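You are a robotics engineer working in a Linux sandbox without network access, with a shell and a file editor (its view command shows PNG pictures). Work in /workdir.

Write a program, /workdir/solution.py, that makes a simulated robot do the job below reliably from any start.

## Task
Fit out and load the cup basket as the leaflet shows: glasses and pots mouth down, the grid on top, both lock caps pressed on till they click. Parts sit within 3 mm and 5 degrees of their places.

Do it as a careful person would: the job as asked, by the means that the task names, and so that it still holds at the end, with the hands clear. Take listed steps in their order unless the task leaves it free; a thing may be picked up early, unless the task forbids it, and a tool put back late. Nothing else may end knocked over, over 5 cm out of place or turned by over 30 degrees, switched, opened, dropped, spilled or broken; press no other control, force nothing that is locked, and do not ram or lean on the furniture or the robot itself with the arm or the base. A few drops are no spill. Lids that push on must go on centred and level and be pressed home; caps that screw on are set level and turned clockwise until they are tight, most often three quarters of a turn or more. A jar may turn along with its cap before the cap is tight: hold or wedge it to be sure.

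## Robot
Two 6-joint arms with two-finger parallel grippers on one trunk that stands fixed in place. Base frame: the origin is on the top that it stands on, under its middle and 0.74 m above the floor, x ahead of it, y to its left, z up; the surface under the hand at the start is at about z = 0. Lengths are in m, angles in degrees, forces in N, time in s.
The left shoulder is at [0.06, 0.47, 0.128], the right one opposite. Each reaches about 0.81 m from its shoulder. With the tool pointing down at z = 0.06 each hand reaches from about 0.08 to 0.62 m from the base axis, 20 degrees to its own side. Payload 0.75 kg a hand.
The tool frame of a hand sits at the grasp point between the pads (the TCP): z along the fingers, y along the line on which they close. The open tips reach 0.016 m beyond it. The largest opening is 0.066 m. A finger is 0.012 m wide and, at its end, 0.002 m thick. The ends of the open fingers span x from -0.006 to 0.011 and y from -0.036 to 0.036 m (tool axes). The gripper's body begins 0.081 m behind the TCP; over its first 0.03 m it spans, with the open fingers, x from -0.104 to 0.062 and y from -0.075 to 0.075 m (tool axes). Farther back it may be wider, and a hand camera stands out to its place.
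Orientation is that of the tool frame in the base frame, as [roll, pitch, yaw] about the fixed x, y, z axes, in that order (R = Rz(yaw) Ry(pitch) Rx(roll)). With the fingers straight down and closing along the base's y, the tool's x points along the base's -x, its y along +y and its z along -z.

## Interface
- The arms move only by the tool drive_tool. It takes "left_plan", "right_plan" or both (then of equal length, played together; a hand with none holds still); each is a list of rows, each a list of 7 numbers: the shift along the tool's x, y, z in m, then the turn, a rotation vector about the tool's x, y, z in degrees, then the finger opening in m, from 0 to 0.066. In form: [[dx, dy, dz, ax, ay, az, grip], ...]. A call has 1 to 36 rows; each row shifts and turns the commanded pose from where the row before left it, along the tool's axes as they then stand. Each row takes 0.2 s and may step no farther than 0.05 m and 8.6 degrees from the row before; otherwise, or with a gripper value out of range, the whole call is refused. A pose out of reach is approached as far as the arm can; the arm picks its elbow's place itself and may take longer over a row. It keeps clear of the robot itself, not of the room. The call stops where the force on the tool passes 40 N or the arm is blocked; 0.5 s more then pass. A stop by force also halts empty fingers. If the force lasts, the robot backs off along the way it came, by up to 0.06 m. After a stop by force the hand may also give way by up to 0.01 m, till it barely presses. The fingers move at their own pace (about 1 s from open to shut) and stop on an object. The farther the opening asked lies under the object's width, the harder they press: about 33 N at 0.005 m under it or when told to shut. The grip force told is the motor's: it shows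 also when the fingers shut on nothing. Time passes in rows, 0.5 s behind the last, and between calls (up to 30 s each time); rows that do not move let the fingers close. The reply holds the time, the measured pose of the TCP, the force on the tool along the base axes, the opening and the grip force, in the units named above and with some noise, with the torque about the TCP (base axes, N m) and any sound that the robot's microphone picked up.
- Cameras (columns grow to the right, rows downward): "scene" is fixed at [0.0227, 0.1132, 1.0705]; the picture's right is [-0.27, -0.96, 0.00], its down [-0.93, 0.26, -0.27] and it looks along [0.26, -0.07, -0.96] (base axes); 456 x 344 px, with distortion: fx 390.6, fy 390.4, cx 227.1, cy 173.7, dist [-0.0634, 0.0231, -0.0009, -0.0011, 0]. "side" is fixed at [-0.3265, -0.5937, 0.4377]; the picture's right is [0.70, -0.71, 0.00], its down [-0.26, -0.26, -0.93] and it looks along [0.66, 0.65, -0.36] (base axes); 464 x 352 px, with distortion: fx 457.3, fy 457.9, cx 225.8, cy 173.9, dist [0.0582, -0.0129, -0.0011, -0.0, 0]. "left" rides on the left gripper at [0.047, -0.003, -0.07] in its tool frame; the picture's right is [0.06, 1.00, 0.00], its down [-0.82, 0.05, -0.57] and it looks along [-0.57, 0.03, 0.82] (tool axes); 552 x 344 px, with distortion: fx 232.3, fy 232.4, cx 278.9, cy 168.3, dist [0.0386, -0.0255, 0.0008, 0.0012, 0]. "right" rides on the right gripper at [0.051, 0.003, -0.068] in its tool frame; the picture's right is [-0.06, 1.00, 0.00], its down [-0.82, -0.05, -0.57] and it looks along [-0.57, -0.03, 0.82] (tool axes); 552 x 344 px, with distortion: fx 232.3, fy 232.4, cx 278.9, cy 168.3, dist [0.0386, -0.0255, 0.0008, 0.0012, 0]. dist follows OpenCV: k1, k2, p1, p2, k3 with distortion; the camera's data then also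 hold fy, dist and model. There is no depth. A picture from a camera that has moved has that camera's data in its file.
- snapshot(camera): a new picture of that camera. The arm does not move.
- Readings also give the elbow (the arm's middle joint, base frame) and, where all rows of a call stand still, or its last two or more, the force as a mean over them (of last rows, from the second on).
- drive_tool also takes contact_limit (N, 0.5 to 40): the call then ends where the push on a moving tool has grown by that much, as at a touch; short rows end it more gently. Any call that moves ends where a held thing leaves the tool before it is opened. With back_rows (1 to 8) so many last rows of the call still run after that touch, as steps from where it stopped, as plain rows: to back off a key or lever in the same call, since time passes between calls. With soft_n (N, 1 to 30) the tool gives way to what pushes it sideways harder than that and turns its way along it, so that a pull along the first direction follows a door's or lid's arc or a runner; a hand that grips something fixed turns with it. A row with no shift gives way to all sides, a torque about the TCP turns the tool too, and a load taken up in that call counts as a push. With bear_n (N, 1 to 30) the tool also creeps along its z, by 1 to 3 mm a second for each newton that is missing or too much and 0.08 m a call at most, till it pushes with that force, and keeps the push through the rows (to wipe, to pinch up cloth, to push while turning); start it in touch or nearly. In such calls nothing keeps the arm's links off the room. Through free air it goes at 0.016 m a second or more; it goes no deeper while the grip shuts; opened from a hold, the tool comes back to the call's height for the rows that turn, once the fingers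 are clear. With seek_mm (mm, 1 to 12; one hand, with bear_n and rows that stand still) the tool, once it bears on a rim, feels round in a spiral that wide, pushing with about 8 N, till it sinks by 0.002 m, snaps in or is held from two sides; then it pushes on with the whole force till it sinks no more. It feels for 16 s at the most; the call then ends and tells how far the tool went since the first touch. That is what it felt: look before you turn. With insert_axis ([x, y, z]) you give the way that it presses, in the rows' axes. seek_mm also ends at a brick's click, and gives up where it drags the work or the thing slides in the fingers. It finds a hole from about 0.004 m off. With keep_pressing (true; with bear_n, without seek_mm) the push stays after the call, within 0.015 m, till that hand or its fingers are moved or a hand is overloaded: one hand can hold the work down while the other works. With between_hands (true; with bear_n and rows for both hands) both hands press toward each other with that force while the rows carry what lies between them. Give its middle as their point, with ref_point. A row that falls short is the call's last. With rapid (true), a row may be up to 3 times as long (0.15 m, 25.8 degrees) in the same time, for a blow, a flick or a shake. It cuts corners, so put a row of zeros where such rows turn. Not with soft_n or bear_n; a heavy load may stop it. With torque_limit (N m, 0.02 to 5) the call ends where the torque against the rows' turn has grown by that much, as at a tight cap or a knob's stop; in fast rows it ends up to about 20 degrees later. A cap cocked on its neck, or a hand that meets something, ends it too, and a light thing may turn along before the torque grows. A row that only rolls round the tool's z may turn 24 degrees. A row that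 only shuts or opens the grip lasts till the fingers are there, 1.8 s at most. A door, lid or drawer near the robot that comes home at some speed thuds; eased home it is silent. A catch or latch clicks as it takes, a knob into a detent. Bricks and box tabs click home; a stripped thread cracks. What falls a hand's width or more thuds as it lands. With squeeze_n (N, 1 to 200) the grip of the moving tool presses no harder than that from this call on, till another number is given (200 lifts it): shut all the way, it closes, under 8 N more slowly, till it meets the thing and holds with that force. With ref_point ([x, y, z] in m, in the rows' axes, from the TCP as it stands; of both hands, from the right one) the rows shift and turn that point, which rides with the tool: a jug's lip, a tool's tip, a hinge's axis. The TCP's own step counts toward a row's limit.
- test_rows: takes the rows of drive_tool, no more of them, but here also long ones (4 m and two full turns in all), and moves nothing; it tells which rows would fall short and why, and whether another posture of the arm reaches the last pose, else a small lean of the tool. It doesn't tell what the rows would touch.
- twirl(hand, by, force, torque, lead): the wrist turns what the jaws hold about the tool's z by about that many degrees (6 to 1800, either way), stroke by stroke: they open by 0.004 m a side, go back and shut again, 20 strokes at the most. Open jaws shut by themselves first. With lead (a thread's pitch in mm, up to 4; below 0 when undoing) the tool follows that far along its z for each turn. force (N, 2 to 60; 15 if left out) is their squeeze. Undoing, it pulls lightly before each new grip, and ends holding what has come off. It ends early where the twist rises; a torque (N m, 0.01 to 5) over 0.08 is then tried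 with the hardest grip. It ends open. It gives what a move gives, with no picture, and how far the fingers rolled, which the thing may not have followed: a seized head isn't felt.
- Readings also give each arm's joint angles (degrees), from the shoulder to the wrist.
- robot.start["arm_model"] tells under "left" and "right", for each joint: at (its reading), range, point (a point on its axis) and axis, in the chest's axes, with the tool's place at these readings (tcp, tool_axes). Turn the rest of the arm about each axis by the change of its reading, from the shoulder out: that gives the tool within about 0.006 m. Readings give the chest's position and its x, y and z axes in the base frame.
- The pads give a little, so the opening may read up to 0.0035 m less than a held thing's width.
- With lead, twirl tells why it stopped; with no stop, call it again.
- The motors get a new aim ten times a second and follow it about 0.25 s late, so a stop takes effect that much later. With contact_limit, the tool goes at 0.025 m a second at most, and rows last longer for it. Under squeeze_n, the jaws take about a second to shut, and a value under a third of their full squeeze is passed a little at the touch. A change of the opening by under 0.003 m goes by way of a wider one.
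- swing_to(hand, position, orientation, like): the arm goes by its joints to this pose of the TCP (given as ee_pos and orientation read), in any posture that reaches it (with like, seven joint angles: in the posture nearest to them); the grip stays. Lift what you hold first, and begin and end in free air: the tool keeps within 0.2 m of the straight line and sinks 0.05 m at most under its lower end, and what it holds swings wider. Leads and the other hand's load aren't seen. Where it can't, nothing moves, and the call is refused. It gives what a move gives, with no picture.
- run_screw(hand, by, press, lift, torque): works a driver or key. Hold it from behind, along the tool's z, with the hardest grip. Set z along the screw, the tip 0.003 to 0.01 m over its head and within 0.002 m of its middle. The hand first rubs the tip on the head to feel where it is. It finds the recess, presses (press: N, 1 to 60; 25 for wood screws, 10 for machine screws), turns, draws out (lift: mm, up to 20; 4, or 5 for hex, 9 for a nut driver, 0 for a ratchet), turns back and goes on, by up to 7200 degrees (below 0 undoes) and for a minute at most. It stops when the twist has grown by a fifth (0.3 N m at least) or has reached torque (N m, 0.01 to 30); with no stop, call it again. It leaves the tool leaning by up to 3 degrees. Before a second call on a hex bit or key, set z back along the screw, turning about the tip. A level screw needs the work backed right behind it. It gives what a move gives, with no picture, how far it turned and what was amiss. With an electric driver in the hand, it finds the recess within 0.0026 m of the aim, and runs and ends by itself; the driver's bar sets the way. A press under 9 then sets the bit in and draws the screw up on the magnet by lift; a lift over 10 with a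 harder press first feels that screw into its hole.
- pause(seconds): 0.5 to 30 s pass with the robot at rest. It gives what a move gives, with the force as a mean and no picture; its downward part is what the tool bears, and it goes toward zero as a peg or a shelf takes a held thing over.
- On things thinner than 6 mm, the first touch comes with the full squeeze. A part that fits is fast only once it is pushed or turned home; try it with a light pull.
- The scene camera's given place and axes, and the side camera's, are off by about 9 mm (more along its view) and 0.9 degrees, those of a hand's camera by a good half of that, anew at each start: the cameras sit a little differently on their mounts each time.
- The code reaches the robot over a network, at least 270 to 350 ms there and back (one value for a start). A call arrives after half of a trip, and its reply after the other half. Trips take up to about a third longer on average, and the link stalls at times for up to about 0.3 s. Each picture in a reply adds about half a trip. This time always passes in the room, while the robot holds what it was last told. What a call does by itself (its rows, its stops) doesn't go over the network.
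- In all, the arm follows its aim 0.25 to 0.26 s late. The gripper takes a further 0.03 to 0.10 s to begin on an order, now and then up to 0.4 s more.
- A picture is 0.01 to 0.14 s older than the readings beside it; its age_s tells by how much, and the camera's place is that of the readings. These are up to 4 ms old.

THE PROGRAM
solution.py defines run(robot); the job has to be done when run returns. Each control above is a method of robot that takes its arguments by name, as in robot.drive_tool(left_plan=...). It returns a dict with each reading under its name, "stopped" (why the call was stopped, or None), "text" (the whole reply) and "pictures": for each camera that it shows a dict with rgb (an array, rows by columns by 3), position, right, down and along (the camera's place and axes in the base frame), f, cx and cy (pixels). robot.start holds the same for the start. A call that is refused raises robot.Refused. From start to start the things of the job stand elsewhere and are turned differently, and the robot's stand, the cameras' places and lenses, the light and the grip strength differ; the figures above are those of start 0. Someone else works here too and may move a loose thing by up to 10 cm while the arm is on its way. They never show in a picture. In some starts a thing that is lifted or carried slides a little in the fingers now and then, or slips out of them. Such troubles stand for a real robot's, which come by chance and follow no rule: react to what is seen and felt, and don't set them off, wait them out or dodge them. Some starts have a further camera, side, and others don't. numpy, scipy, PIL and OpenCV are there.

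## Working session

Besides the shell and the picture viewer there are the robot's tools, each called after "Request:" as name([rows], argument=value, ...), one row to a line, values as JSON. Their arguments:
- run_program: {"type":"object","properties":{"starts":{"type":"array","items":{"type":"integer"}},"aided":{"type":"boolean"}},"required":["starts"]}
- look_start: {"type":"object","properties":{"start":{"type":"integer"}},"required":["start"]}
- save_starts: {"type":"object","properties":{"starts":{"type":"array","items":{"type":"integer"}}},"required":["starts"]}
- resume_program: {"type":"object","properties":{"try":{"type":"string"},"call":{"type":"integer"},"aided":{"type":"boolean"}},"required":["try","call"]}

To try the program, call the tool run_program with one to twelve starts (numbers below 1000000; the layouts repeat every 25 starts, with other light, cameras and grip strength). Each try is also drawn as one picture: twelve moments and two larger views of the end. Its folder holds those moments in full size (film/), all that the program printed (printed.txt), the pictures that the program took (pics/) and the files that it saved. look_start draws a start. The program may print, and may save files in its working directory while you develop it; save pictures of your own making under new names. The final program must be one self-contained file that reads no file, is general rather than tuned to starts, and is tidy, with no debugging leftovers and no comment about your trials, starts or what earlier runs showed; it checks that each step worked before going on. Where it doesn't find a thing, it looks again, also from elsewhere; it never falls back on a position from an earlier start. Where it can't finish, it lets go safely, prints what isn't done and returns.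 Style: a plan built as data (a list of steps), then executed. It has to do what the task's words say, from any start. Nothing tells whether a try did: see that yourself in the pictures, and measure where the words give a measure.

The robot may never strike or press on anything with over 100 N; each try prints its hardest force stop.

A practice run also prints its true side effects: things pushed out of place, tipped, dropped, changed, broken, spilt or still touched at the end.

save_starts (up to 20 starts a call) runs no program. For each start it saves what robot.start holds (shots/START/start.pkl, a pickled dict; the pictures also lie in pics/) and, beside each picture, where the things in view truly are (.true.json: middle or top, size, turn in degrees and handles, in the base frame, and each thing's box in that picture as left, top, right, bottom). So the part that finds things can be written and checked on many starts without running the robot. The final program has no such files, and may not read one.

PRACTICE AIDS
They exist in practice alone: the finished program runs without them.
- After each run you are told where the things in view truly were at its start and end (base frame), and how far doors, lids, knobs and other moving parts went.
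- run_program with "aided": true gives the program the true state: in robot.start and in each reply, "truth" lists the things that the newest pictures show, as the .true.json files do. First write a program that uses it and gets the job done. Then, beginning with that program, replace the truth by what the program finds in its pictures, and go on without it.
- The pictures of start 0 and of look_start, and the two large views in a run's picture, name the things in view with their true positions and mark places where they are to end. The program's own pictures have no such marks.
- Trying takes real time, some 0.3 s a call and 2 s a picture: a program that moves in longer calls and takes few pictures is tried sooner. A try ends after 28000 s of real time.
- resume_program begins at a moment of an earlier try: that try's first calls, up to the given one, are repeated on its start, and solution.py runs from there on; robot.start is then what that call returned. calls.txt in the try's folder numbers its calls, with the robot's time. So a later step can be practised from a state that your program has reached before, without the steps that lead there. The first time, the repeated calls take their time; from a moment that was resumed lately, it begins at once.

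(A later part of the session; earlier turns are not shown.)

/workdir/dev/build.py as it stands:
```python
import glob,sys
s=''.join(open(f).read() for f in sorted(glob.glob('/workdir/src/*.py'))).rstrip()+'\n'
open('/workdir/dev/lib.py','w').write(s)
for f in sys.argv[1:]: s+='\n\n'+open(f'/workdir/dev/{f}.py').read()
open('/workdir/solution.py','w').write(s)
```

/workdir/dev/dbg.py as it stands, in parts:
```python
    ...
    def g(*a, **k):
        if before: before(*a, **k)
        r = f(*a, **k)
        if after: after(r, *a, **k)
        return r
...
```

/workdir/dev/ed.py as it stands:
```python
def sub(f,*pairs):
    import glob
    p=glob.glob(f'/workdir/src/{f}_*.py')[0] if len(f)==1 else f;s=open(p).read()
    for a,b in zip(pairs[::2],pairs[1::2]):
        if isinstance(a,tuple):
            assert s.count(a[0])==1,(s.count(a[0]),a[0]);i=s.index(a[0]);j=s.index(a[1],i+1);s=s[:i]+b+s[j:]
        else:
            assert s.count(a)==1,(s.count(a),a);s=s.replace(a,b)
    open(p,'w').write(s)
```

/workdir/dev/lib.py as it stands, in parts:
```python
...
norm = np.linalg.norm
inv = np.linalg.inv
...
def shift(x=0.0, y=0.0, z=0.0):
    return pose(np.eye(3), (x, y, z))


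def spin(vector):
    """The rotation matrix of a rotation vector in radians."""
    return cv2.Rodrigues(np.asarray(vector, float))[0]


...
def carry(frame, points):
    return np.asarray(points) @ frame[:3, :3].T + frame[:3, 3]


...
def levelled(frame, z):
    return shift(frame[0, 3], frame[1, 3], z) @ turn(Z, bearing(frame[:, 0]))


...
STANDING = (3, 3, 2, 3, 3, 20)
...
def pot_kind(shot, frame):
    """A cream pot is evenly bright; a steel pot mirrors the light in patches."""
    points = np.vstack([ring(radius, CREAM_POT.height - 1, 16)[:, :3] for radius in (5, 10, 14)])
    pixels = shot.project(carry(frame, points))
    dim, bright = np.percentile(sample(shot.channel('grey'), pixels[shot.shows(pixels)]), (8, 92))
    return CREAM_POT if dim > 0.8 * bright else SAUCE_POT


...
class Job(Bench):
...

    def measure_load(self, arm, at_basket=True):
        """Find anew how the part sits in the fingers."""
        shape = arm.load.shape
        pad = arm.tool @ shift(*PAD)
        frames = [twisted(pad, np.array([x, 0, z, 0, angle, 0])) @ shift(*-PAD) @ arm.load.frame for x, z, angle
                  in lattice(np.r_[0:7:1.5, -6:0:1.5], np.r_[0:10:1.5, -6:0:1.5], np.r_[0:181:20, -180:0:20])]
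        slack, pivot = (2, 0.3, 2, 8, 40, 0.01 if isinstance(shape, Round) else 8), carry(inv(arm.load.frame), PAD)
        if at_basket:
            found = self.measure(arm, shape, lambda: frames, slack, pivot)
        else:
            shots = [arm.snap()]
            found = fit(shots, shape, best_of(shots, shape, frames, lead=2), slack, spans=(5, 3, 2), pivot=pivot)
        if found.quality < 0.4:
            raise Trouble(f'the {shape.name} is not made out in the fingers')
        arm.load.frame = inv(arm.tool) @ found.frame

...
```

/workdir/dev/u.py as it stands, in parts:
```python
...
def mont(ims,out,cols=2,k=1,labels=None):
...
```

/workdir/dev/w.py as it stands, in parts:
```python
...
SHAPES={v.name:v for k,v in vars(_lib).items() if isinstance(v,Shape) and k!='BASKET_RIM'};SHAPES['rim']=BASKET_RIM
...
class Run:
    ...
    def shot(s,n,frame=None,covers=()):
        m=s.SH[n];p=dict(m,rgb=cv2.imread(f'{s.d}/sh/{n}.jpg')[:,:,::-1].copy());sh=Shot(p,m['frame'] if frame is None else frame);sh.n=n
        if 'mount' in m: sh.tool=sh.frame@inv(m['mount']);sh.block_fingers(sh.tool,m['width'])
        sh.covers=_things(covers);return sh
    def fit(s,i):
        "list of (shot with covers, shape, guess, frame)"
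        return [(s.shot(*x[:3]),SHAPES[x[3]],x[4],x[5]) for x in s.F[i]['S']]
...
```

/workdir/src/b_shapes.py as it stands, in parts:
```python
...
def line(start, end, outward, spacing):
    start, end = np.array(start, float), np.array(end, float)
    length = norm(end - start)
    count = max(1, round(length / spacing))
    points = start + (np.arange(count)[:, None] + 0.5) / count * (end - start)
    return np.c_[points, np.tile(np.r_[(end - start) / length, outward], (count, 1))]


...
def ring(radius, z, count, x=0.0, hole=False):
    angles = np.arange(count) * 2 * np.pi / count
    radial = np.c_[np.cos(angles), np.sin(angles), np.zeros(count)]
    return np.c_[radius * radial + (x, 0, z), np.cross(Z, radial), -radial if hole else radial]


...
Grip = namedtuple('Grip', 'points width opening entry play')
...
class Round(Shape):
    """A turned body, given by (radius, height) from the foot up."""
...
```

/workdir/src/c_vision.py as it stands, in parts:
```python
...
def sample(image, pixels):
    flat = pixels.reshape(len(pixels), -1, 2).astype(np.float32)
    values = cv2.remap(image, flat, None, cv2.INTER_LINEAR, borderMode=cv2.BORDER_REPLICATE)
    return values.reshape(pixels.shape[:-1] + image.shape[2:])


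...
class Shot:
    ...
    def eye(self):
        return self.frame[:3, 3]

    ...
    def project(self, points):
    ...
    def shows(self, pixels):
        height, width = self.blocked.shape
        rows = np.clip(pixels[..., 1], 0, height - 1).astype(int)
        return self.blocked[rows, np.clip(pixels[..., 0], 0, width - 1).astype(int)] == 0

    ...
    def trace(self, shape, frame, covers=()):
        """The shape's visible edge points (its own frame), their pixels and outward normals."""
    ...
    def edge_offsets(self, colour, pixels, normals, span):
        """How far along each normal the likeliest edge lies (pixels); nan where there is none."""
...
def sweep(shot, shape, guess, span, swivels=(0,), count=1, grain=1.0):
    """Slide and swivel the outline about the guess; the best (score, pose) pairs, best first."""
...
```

View /workdir/v/a.png

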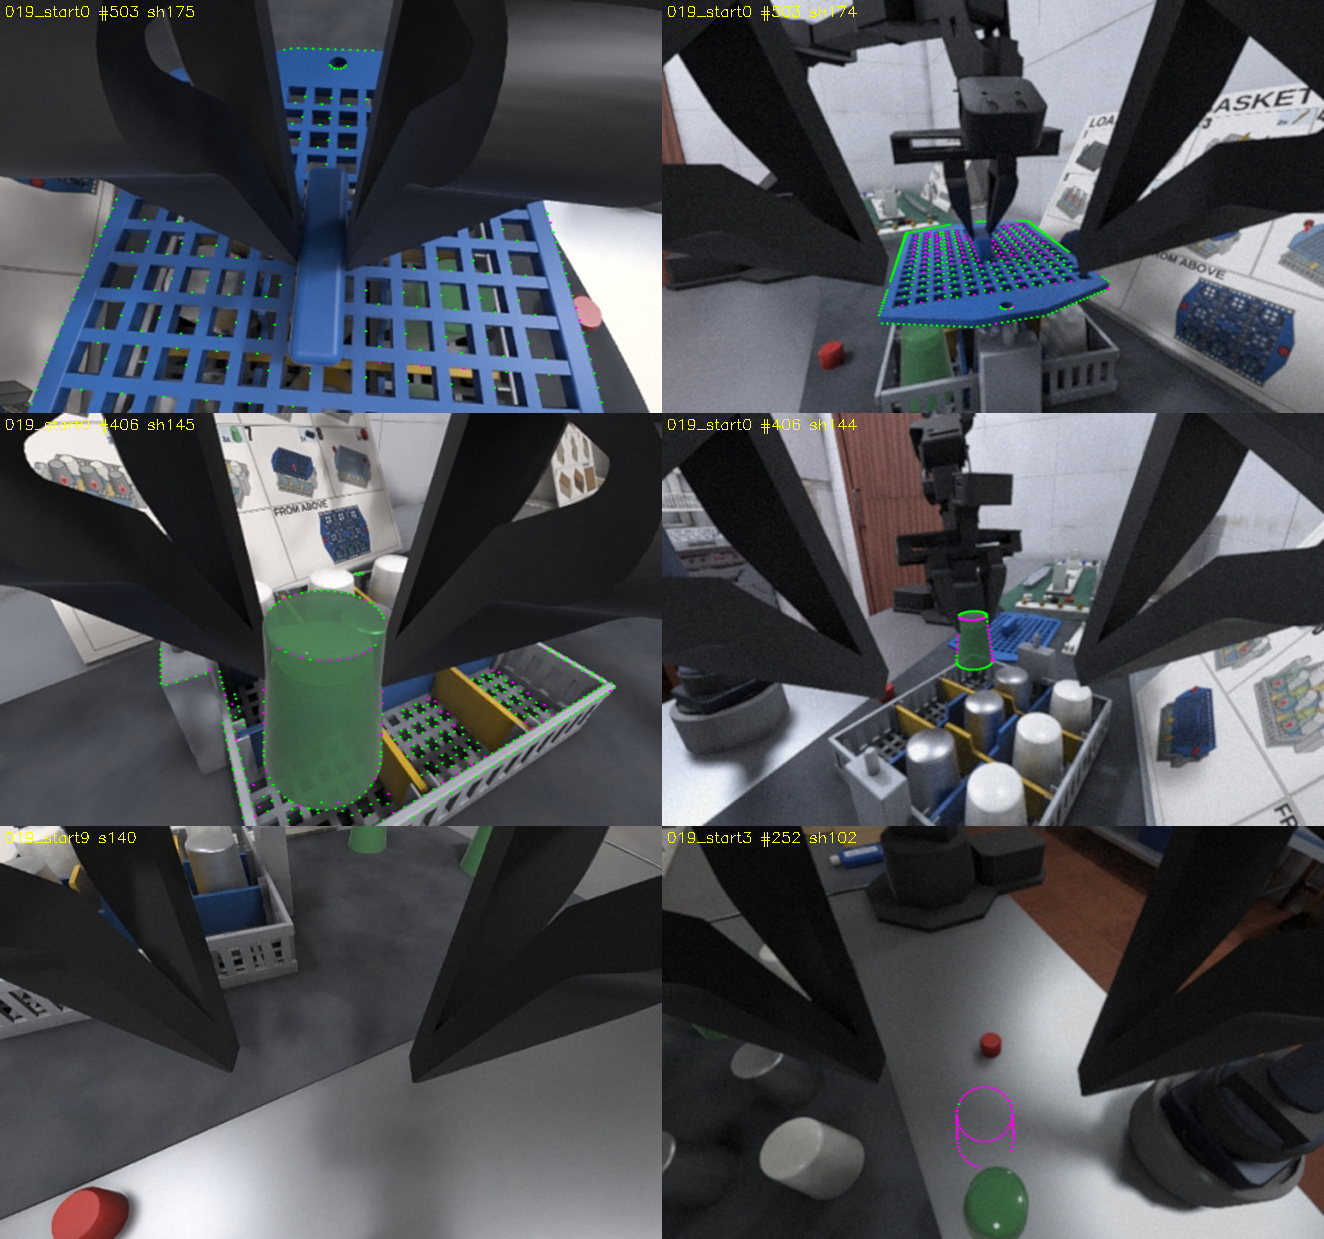

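```bash
cd /workdir && ./py - <<'E'
from ed import sub
sub('b',('class Round(Shape):','def finger_shape'),'''class Round(Shape):
    """A cone from radius `foot` to `head` with a rounded top edge; `fade` mm of its sides show no colour."""
    turns = tuple(range(0, 360, 15))

    def __init__(self, name, colour, foot, head, height, fillet=0.0, fade=0.0, grip=None):
        self.fade = fade
        self.profile = [(foot, 0), (head, height - fillet)]
        if fillet:
            self.profile += [(head - 0.3 * fillet, height - 0.3 * fillet), (head - fillet, height)]
        half = (foot + head) / 2
        super().__init__(name, [((-half, -half, 0), (half, half, height))], colour,
                         ring(head - 0.3 * fillet, height - 0.3 * fillet, 48), grip=grip)
        self.cloud = np.vstack([ring(r, z, 16)[:, :3] for r, z in np.linspace((foot, 0), (head, height), 4)])
        self.radius = foot

    def edges(self, eye):
        found, facing_below = [], eye[2] < 0
        for (foot, low), (head, high) in zip(self.profile, self.profile[1:]):
            slope = (foot - head) / (high - low)
            rows = ring(foot, low, 48)
            facing = ((eye - rows[:, :3]) * (rows[:, 6:] + slope * Z)).sum(1) > 0
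            rows[:, 8] = slope if low else -1
            found.append(rows[facing != facing_below])
            facing_below = facing
            cosine = (foot - slope * (eye[2] - low)) / max(norm(eye[:2]), 1e-6)
            for side in (1, -1) if abs(cosine) < 0.7 and not low else ():
                radial = spin(Z * (np.arctan2(eye[1], eye[0]) + side * np.arccos(cosine)))[:, 0]
                found.append(line((foot - self.fade) * radial, (head - self.fade) * radial + high * Z, radial, foot / 6))
        top = ring(*self.profile[-1], 48)
        top[:, 8] = 1
        return np.vstack(found + [top[facing_below != (eye[2] > self.height)]])


''',('CREAM_POT =','LEAFLET ='),'''CREAM_POT = Round('cream pot', 'grey', 23.5, 19, 58, 3, grip=Grip([(0, 0, 43), (0, 0, 47)], 40.5, 58, 46, (1.2, 1.2)))
SAUCE_POT = Round('sauce pot', 'grey', 23.5, 19, 56, 3, grip=Grip([(0, 0, 43), (0, 0, 47)], 40.5, 58, 46, (1.2, 1.2)))
GLASS = Round('shot glass', 'green', 23.5, 17, 62, 1, 1, Grip([(0, 0, 46), (0, 0, 52)], 38.5, 58, 46, (1.2, 1.2)))
CAP = Round('lock cap', 'red', 11, 10, 18, grip=Grip([(0, 0, 11)], 21.5, 40, 15, (0.7, 0.7)))
PIN = Round('pin', 'pale', 4, 4, 15, 2)
''','((-29, -6.5, 0), (29, 6.5, 30))','((-30, -7, 0), (30, 7, 34))','Grip([(0, 0, 16)], 12,','Grip([(0, 0, 17)], 14,')
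E
python3 dev/build.py dbg; cat > dev/cupcal.py <<'E'
from w import *
from scipy.optimize import minimize
runs=[Run(r) for r in sys.argv[1].split(',')]
for base in [SHAPES[n.replace('_',' ')] for n in sys.argv[2:]]:
    D=[]
    for R in runs:
        for i,f in enumerate(R.F):
            if f['S'][-1][3]!=base.name: continue
            if f['who']=='pick' and len(f['S'])==2 and f['S'][1][6]>20:
                L=R.fit(i);D.append(('pick',[x[0] for x in L],levelled(L[0][3],L[0][3][2,3]),(3,3,3,3,3,.01),None))
            if f['who']=='check':
                L=R.fit(i);B=L[0][3];loc=inv(B)@L[1][3];far=L[2][0];far.frame=L[1][3]@inv(L[2][3])@far.frame
                D.append(('check',[L[1][0],far],B@levelled(loc,4.6),(3,3,.05,.5,.5,.01),B))
            if f['who']=='measure_load' and f['S'][2][7]>25:
                L=R.fit(i);far=L[2][0];far.frame=L[1][3]@inv(L[2][3])@far.frame
                D.append(('held',[L[1][0],far],L[1][3],(3,3,3,10,20,.01),None))
    def cost(p,show=False):
        sh=Round('x',base.colour,p[0],p[1],p[2],max(p[3],.2),p[4]);c=[];q={}
        for kind,S,fr,sl,B in D:
            t=fit(S,sh,fr,sl,spans=(4,2))
            for s in S:
                P,u,n=s.trace(sh,t.frame)
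                if len(P): o=np.nan_to_num(s.edge_offsets(sh.colour,u,n,2.5),nan=2.5);c.append(np.log1p((o/.6)**2))
            q.setdefault(kind,[]).append(t.quality)
        if show: print({k:(len(v),round(np.mean(v),2),round(min(v),2)) for k,v in q.items()})
        return np.concatenate(c).mean()
    p=np.array([base.profile[0][0],base.profile[1][0],base.height,base.height-base.profile[1][1],base.fade]);print(base.name,cost(p,1))
    r=minimize(cost,p,method='Nelder-Mead',options=dict(initial_simplex=np.vstack([p,p+np.diag([.5,.5,-.8,1,.5])]),maxfev=130));print(r.x,cost(r.x,1),flush=True)
E
time ./py dev/cupcal.py 019_start0,019_start9 cream_pot sauce_pot shot_glass | sed 's/np.float64//g'
```

```text
{'pick': (6, (0.84), (0.52)), 'held': (13, (0.88), (0.81)), 'check': (6, (0.85), (0.71))}
cream pot 0.47597685133129897
{'pick': (6, (0.86), (0.53)), 'held': (13, (0.94), (0.89)), 'check': (6, (0.93), (0.85))}
[23.93 18.86 58.24  3.72  0.11] 0.34395934685560575
{'pick': (6, (0.67), (0.62)), 'held': (16, (0.76), (0.54)), 'check': (6, (0.74), (0.42))}
sauce pot 0.7614861994218248
{'pick': (6, (0.73), (0.65)), 'held': (16, (0.82), (0.73)), 'check': (6, (0.77), (0.47))}
[23.95 18.92 56.42  2.81  0.37] 0.6335276675736369
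{'pick': (3, (0.63), (0.59)), 'held': (8, (0.74), (0.67)), 'check': (3, (0.5), (0.31))}
shot glass 0.8446514461479624
{'pick': (3, (0.79), (0.73)), 'held': (8, (0.81), (0.75)), 'check': (3, (0.71), (0.6))}
[23.85 17.07 61.53  1.33  0.39] 0.6057192138079076
real	1m36.536s
user	1m34.661s
sys	0m0.266s
```

```bash
cd /workdir && ./py - <<'E'
from ed import sub
sub('b','23.5, 19, 58, 3, grip=','24, 18.9, 58.1, 3.6, 0.1, ','23.5, 19, 56, 3, grip=','24, 19, 56.2, 2.8, 0.3, ','23.5, 17, 62, 1, 1, ','23.9, 17.1, 61.7, 1.4, 0.4, ')
E
python3 dev/build.py dbg; cat > dev/t.py <<'E'
from w import *
ims=[];lab=[]
for run in sorted(glob.glob('runs/019_*'))+['runs/016_start7']:
    R=Run(run[5:]);ns=sorted({x[0] for f in R.F if 'detect' in f['who'] for x in f.get('S',f.get('shots'))})
    for n in ns:
        sh=R.shot(n);d=sh.frame[:3,2]-0.3*sh.frame[:3,1];c=sh.eye-d*sh.eye[2]/d[2]
        for sc,fr in sweep(sh,SAUCE_POT,shift(c[0],c[1],2),200,count=12):
            if sc<.5 or sh.shows(sh.project(carry(fr,SAUCE_POT.outline[:,:3]))).mean()<.85: continue
            pts=np.vstack([ring(r,57,16)[:,:3] for r in (5,10,14)]);v=sample(sh.rgb,sh.project(carry(fr,pts)));g=v.mean(1);a,b=np.percentile(g,(8,92))
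            k=pot_kind(sh,fr);q=fit([sh],k,fr,STANDING).quality;sat=np.ptp(v.mean(0))/g.mean()
            u=sh.project(carry(fr,[(0,0,40)]))[0];im=cv2.resize(cv2.getRectSubPix(sh.picture['rgb'],(64,64),tuple(u)),(100,100))[::-1,::-1].copy()
            cv2.putText(im,'%d %d'%(100*sc,100*q),(2,12),0,.45,(255,255,0));cv2.putText(im,'%d %d'%(100*a/b,100*sat),(2,96),0,.45,(255,60,60));ims.append((sc,im))
ims.sort(key=lambda x:x[0]);print(len(ims))
mont([i for _,i in ims[:75]+ims[75::3]][:120],'v/a.png',15)
E
./py dev/t.py
```

```text
203
```

View /workdir/v/a.png

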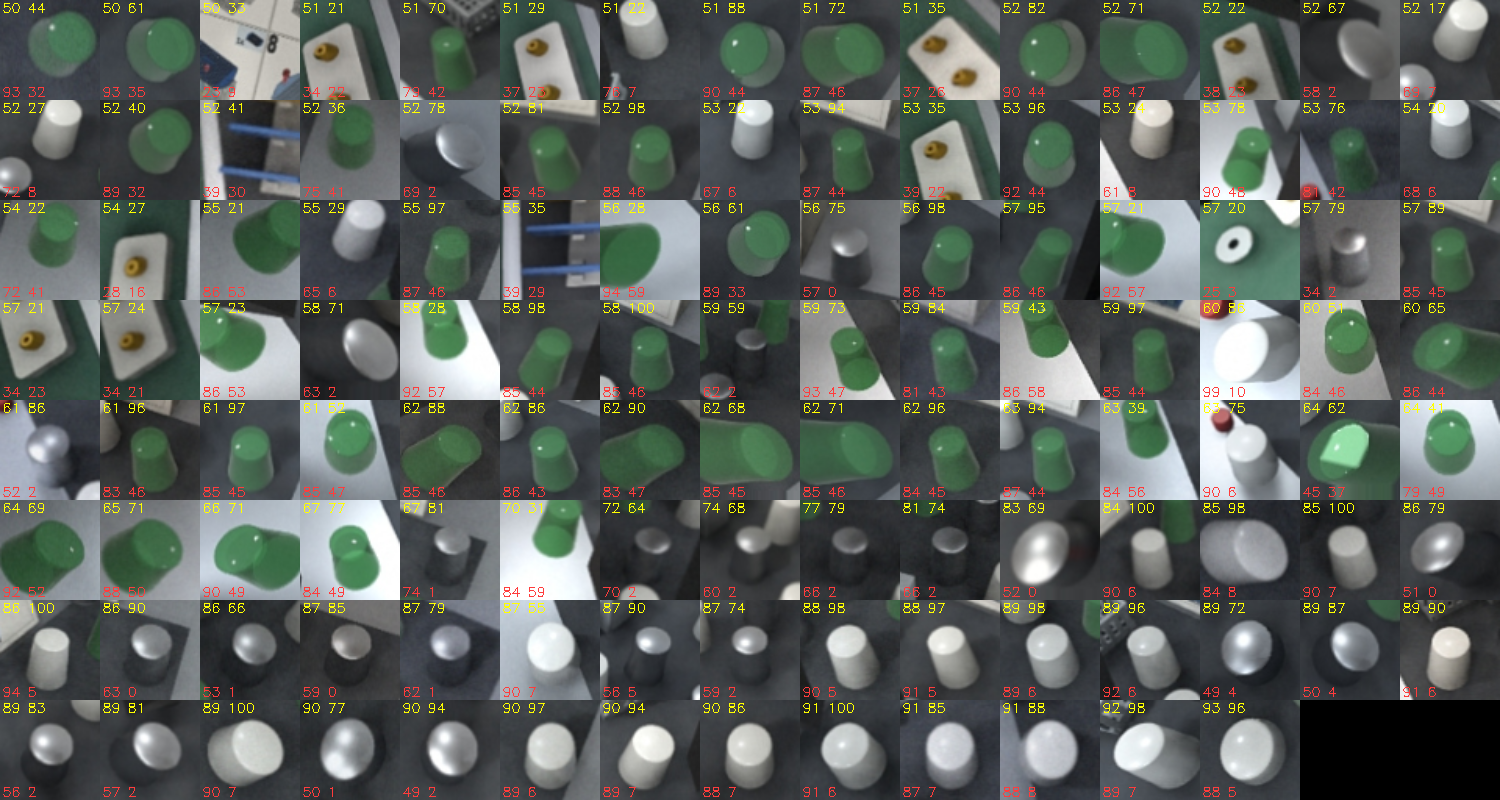

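```bash
cd /workdir && wc -l src/*.py && cat src/a_geometry.py src/b_shapes.py
```

```text
   93 src/a_geometry.py
  208 src/b_shapes.py
  236 src/c_vision.py
  201 src/d_arm.py
  113 src/e_planner.py
  259 src/f_bench.py
  185 src/g_job.py
 1295 total
"""Fit out and load the cup basket as its leaflet shows.

Every part has an edge model that is fitted to the pictures. The arms first calibrate
themselves on the basket. Each step of PLAN then finds a part, picks it up, measures how it
sits in the fingers, sets it in its place and checks it there.

Lengths are in mm. A pose is a 4 x 4 matrix; a twist is a shift (mm) and a turn (mrad).
"""
import functools
import itertools
from collections import namedtuple

import cv2
import numpy as np
from scipy.optimize import least_squares
from scipy.spatial.transform import Rotation

cv2.setNumThreads(1)


class Trouble(Exception):
    """Something did not go as planned; the step has to be looked at anew."""


# ---------------------------------------------------------------- poses

norm = np.linalg.norm
inv = np.linalg.inv
X, Y, Z = np.eye(3)


def pose(rotation, position=(0, 0, 0)):
    result = np.eye(4)
    result[:3, :3] = rotation
    result[:3, 3] = position
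    return result


def shift(x=0.0, y=0.0, z=0.0):
    return pose(np.eye(3), (x, y, z))


def spin(vector):
    """The rotation matrix of a rotation vector in radians."""
    return cv2.Rodrigues(np.asarray(vector, float))[0]


def turn(axis, degrees):
    return pose(spin(axis * np.radians(degrees)))


def from_twist(twist):
    return pose(spin(twist[3:] / 1000), twist[:3])


def to_twist(frame):
    return np.r_[frame[:3, 3], 1000 * Rotation.from_matrix(frame[:3, :3]).as_rotvec()]


def carry(frame, points):
    return np.asarray(points) @ frame[:3, :3].T + frame[:3, 3]


def bearing(vector):
    return np.degrees(np.arctan2(vector[1], vector[0]))


def wrapped(degrees, period=360):
    return (degrees + period / 2) % period - period / 2


def tilt(frame):
    return np.degrees(np.arccos(np.clip(frame[2, 2], -1, 1)))


def apart(first, second):
    """How far two poses lie apart, seen from above."""
    return norm(first[:2, 3] - second[:2, 3])


def levelled(frame, z):
    return shift(frame[0, 3], frame[1, 3], z) @ turn(Z, bearing(frame[:, 0]))


def swivelled(frame, degrees):
    """The pose turned about the vertical through its own origin."""
    return pose(spin(Z * np.radians(degrees)) @ frame[:3, :3], frame[:3, 3])


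def lattice(*axes):
    return np.array(list(itertools.product(*axes)), float)


# ---------------------------------------------------------------- shapes
# An edge table has a row per point: place, tangent, and the way out of the body.

TABLE = 2.0
FLOOR, RIM, POST_TOP, PIN_TOP, PIN_X, GRID_PLATE = 4.0, 40.5, 72.0, 92.0, 113.0, 5.0


def line(start, end, outward, spacing):
    start, end = np.array(start, float), np.array(end, float)
    length = norm(end - start)
    count = max(1, round(length / spacing))
    points = start + (np.arange(count)[:, None] + 0.5) / count * (end - start)
    return np.c_[points, np.tile(np.r_[(end - start) / length, outward], (count, 1))]


def border(corners, z, spacing, hole=False):
    """The edges of a level face whose corners run anticlockwise."""
    corners = [np.array([x, y, z]) for x, y in corners]
    return np.vstack([line(a, b, np.cross(b - a, -Z if hole else Z) / norm(b - a), spacing)
                      for a, b in zip(corners, corners[1:] + corners[:1])])


def oblong(half_x, half_y, x=0.0, y=0.0):
    return [(x + i * half_x, y + j * half_y) for i, j in ((1, 1), (-1, 1), (-1, -1), (1, -1))]


def ring(radius, z, count, x=0.0, hole=False):
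    angles = np.arange(count) * 2 * np.pi / count
    radial = np.c_[np.cos(angles), np.sin(angles), np.zeros(count)]
    return np.c_[radius * radial + (x, 0, z), np.cross(Z, radial), -radial if hole else radial]


def mesh(columns, rows, length, width, half_x, half_y, z):
    centres = lattice(((np.arange(columns) + 0.5) / columns - 0.5) * length,
                      ((np.arange(rows) + 0.5) / rows - 0.5) * width)
    return np.vstack([border(oblong(half_x, half_y, x, y), z, 20, hole=True) for x, y in centres])


def mirrored(boxes, axis):
    """The boxes (low corner, high corner) together with their mirror images."""
    boxes = np.array(boxes, float)
    return np.sort(np.concatenate([boxes, boxes * (1 - 2 * axis)]), axis=1)


# How a part is handled: the places for the pads, its width there, the opening to come with, how
# high over its place it may first touch, and how far off (x, y) it may be at that height.
Grip = namedtuple('Grip', 'points width opening entry play')


class Shape:
    """A kind of thing, with its origin under its middle.

    `outline` is the edge table it is searched by, `boxes` are the room it takes up, and
    `turns` are the turns about its axis that leave it the same.
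    """
    turns = (0, 180)

    def __init__(self, name, boxes, colour=None, outline=None, details=(), grip=None):
        self.name, self.colour, self.outline, self.details, self.grip = name, colour, outline, details, grip
        self.boxes = np.array(boxes, float)
        self.height = self.boxes[:, 1, 2].max()
        spacing = 12 if self.height < 100 else 25
        self.cloud = np.vstack([
            lattice(*[np.linspace(a, b, 1 + int(np.ceil((b - a - 4) / spacing))) for a, b in zip(*box)])
            for box in self.boxes])
        self.corners = np.vstack([lattice(*box.T) for box in self.boxes])
        self.radius = norm(self.cloud[:, :2], axis=1).max()

    def edges(self, eye):
        """The edges that show from a point given in the shape's frame."""
        return np.vstack([self.outline, *self.details])


class Divider(Shape):
    """An upright plate with a grip tab and two half slots, open upward or downward."""

    def __init__(self, name, colour, half, slot, slots_up):
        def notch(z, way):
            return [(slot + way * x, z + way * depth)
                    for x, depth in ((-4.6, 0), (-2.6, 3), (-2.6, 16), (2.6, 16), (2.6, 3), (4.6, 0))]

        corners = [(half, 0), (half, 32)]
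        corners = (corners + notch(32, -1) if slots_up else notch(0, 1) + corners) + [(18, 32), (14, 46)]
        corners += [(-x, z) for x, z in reversed(corners)]
        self.profile = border(corners, 0, 3.5)[:, [0, 2, 1, 3, 5, 4, 6, 8, 7]]
        top = np.vstack([border(oblong((half - 18) / 2, 2, side * (half + 18) / 2), 32, 4) for side in (1, -1)])
        super().__init__(name, [((-half, -2, 0), (half, 2, 32)), ((-16, -2, 32), (16, 2, 46))],
                         colour, top, grip=Grip([(0, 0, 34)], 4, 20, 37, (0.6, 1.5)))

    def edges(self, eye):
        """A face seen at a grazing angle shows no colour, so it counts as turned away."""
        found = []
        for face in (Y, -Y):
            rows = self.profile + np.r_[2 * face, 0, 0, 0, face]
            sight = eye - rows[:, :3]
            facing = sight @ face > 0.2 * norm(sight, axis=1)
            found.append(rows[facing != ((sight * self.profile[:, 6:]).sum(1) > 0)])
        return np.vstack(found)


class Plate(Shape):
    """A level plate of one colour: where its side faces the eye, the lower edge bounds it."""

    def edges(self, eye):
        rows = super().edges(eye)
        rows[((eye - rows[:, :3]) * rows[:, 6:]).sum(1) > 0, 2] = 0
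        return rows


class Round(Shape):
    """A cone from radius `foot` to `head` with a rounded top edge; `fade` mm of its sides show no colour."""
    turns = tuple(range(0, 360, 15))

    def __init__(self, name, colour, foot, head, height, fillet=0.0, fade=0.0, grip=None):
        self.fade = fade
        self.profile = [(foot, 0), (head, height - fillet)]
        if fillet:
            self.profile += [(head - 0.3 * fillet, height - 0.3 * fillet), (head - fillet, height)]
        half = (foot + head) / 2
        super().__init__(name, [((-half, -half, 0), (half, half, height))], colour,
                         ring(head - 0.3 * fillet, height - 0.3 * fillet, 48), grip=grip)
        self.cloud = np.vstack([ring(r, z, 16)[:, :3] for r, z in np.linspace((foot, 0), (head, height), 4)])
        self.radius = foot

    def edges(self, eye):
        found, facing_below = [], eye[2] < 0
        for (foot, low), (head, high) in zip(self.profile, self.profile[1:]):
            slope = (foot - head) / (high - low)
            rows = ring(foot, low, 48)
            facing = ((eye - rows[:, :3]) * (rows[:, 6:] + slope * Z)).sum(1) > 0
            rows[:, 8] = slope if low else -1
            found.append(rows[facing != facing_below])
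            facing_below = facing
            cosine = (foot - slope * (eye[2] - low)) / max(norm(eye[:2]), 1e-6)
            for side in (1, -1) if abs(cosine) < 0.7 and not low else ():
                radial = spin(Z * (np.arctan2(eye[1], eye[0]) + side * np.arccos(cosine)))[:, 0]
                found.append(line((foot - self.fade) * radial, (head - self.fade) * radial + high * Z, radial, foot / 6))
        top = ring(*self.profile[-1], 48)
        top[:, 8] = 1
        return np.vstack(found + [top[facing_below != (eye[2] > self.height)]])


def finger_shape(opening):
    """The outlines of the fingers as the hand's camera sees them, in the tool frame."""
    strokes = (((-2.4, 0.25, 13), (-21.6, 5.62, -40), -Y), ((9.05, 3.03, 13), (18, 22.94, -32), X),
               ((6.1, -0.05, 15.65), (-0.9, -0.09, 15.56), -Y))
    one = np.vstack([line(a, b, outward, 2) for a, b, outward in strokes])
    one[:, 1] += opening / 2
    return Shape('fingers', [((0, 0, 900), (4, 4, 904))], 'dark', np.vstack([one, one * np.tile((1, -1, 1), 3)]))


@functools.lru_cache(maxsize=None)
def hand_shape(opening):
    """The room that a hand takes up, in the tool frame."""
    finger = np.array([((-4, 0, 8), (11, 5, 16)), ((-7, 0, 0), (12, 9, 8)), ((-12, 1, -15), (15, 15, 0)),
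                       ((-27, 3, -81), (28, 26, -15))]) + Y * opening / 2
    body = [((30, -18, -111), (62, 18, -64)), ((-45, -75, -150), (45, 75, -81)),
            ((-110, -32, -170), (0, 32, -81)), ((-40, -45, -240), (40, 45, -150))]
    return Shape('hand', np.concatenate([mirrored(finger, Y), body]))


BASKET = Shape(
    'basket',
    np.concatenate([mirrored([((-104, 94, 0), (104, 98, RIM))], Y),
                    mirrored([((100, -98, 0), (104, 98, RIM)), ((103, -22, 0), (122, 22, POST_TOP)),
                              ((PIN_X - 4, -4, POST_TOP), (PIN_X + 4, 4, PIN_TOP))], X)]),
    'pale',
    np.vstack([border(oblong(104, 98), RIM, 5), border(oblong(100, 94), RIM, 5, hole=True)]
              + [border(oblong(9.5, 22, x), POST_TOP, 4) for x in (112.5, -112.5)]),
    [mesh(18, 16, 200, 188, 3.3, 3.6, FLOOR)],
    Grip([(112.5, 0, 60), (-112.5, 0, 60)], 44, 62, 40, (2, 2)))
MESH_PITCH = (200 / 18, 188 / 16)
BASKET_RIM = Shape('basket', BASKET.boxes, BASKET.colour, BASKET.outline, [np.zeros((0, 9))])
GRID = Plate(
    'grid',
    [((-102, -88, 0), (102, 88, GRID_PLATE)), ((-113, -58, 0), (113, 58, GRID_PLATE)),
     ((-124, -28, 0), (124, 28, GRID_PLATE)), ((-30, -7, 0), (30, 7, 34))],
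    'blue',
    border([(124, -25), (124, 25), (102, 88), (-102, 88), (-124, 25), (-124, -25), (-102, -88), (102, -88)],
           GRID_PLATE, 4),
    [mesh(14, 12, 188, 160, 4.47, 4.47, GRID_PLATE)] + [ring(4.6, GRID_PLATE, 16, x, True) for x in (PIN_X, -PIN_X)],
    Grip([(0, 0, 17)], 14, 36, 20, (1, 1)))
LONG_DIVIDER = Divider('long divider', 'blue', 99, 34, slots_up=True)
CROSS_DIVIDER = Divider('cross divider', 'yellow', 93, 32, slots_up=False)
CREAM_POT = Round('cream pot', 'grey', 24, 18.9, 58.1, 3.6, 0.1, Grip([(0, 0, 43), (0, 0, 47)], 40.5, 58, 46, (1.2, 1.2)))
SAUCE_POT = Round('sauce pot', 'grey', 24, 19, 56.2, 2.8, 0.3, Grip([(0, 0, 43), (0, 0, 47)], 40.5, 58, 46, (1.2, 1.2)))
GLASS = Round('shot glass', 'green', 23.9, 17.1, 61.7, 1.4, 0.4, Grip([(0, 0, 46), (0, 0, 52)], 38.5, 58, 46, (1.2, 1.2)))
CAP = Round('lock cap', 'red', 11, 10, 18, grip=Grip([(0, 0, 11)], 21.5, 40, 15, (0.7, 0.7)))
PIN = Round('pin', 'pale', 4, 4, 15, 2)
LEAFLET = Shape('leaflet', [((-10, -218, 0), (-6, 218, 330))], 'paper',
                np.vstack([line((0, -210, 0), (0, 210, 0), -Z, 5)]
                          + [line(210 * side, 210 * side + 200 * Z, side, 5) for side in (Y, -Y)]))
LEAFLET_LEAN = 30
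MAST = Shape('mast', [((-50, -50, 0), (50, 50, 50)), ((-50, -30, 50), (30, 30, 400))])
ARM_BASE = Shape('arm base', [((-100, -95, 0), (95, 95, 20)), ((-60, -60, 20), (60, 60, 170))])
CUPS = (CREAM_POT, SAUCE_POT, GLASS)
DIVIDERS = (LONG_DIVIDER, CROSS_DIVIDER)
RACK = 5.0
STOCK = {GRID: 1, LONG_DIVIDER: 2, CROSS_DIVIDER: 2, GLASS: 3, CREAM_POT: 3, SAUCE_POT: 3, CAP: 2}


class Thing:
    """A shape at a pose; `quality` tells how well the pictures bore it out."""

    def __init__(self, shape, frame, quality=1.0):
        self.shape, self.frame, self.quality = shape, frame, quality
```

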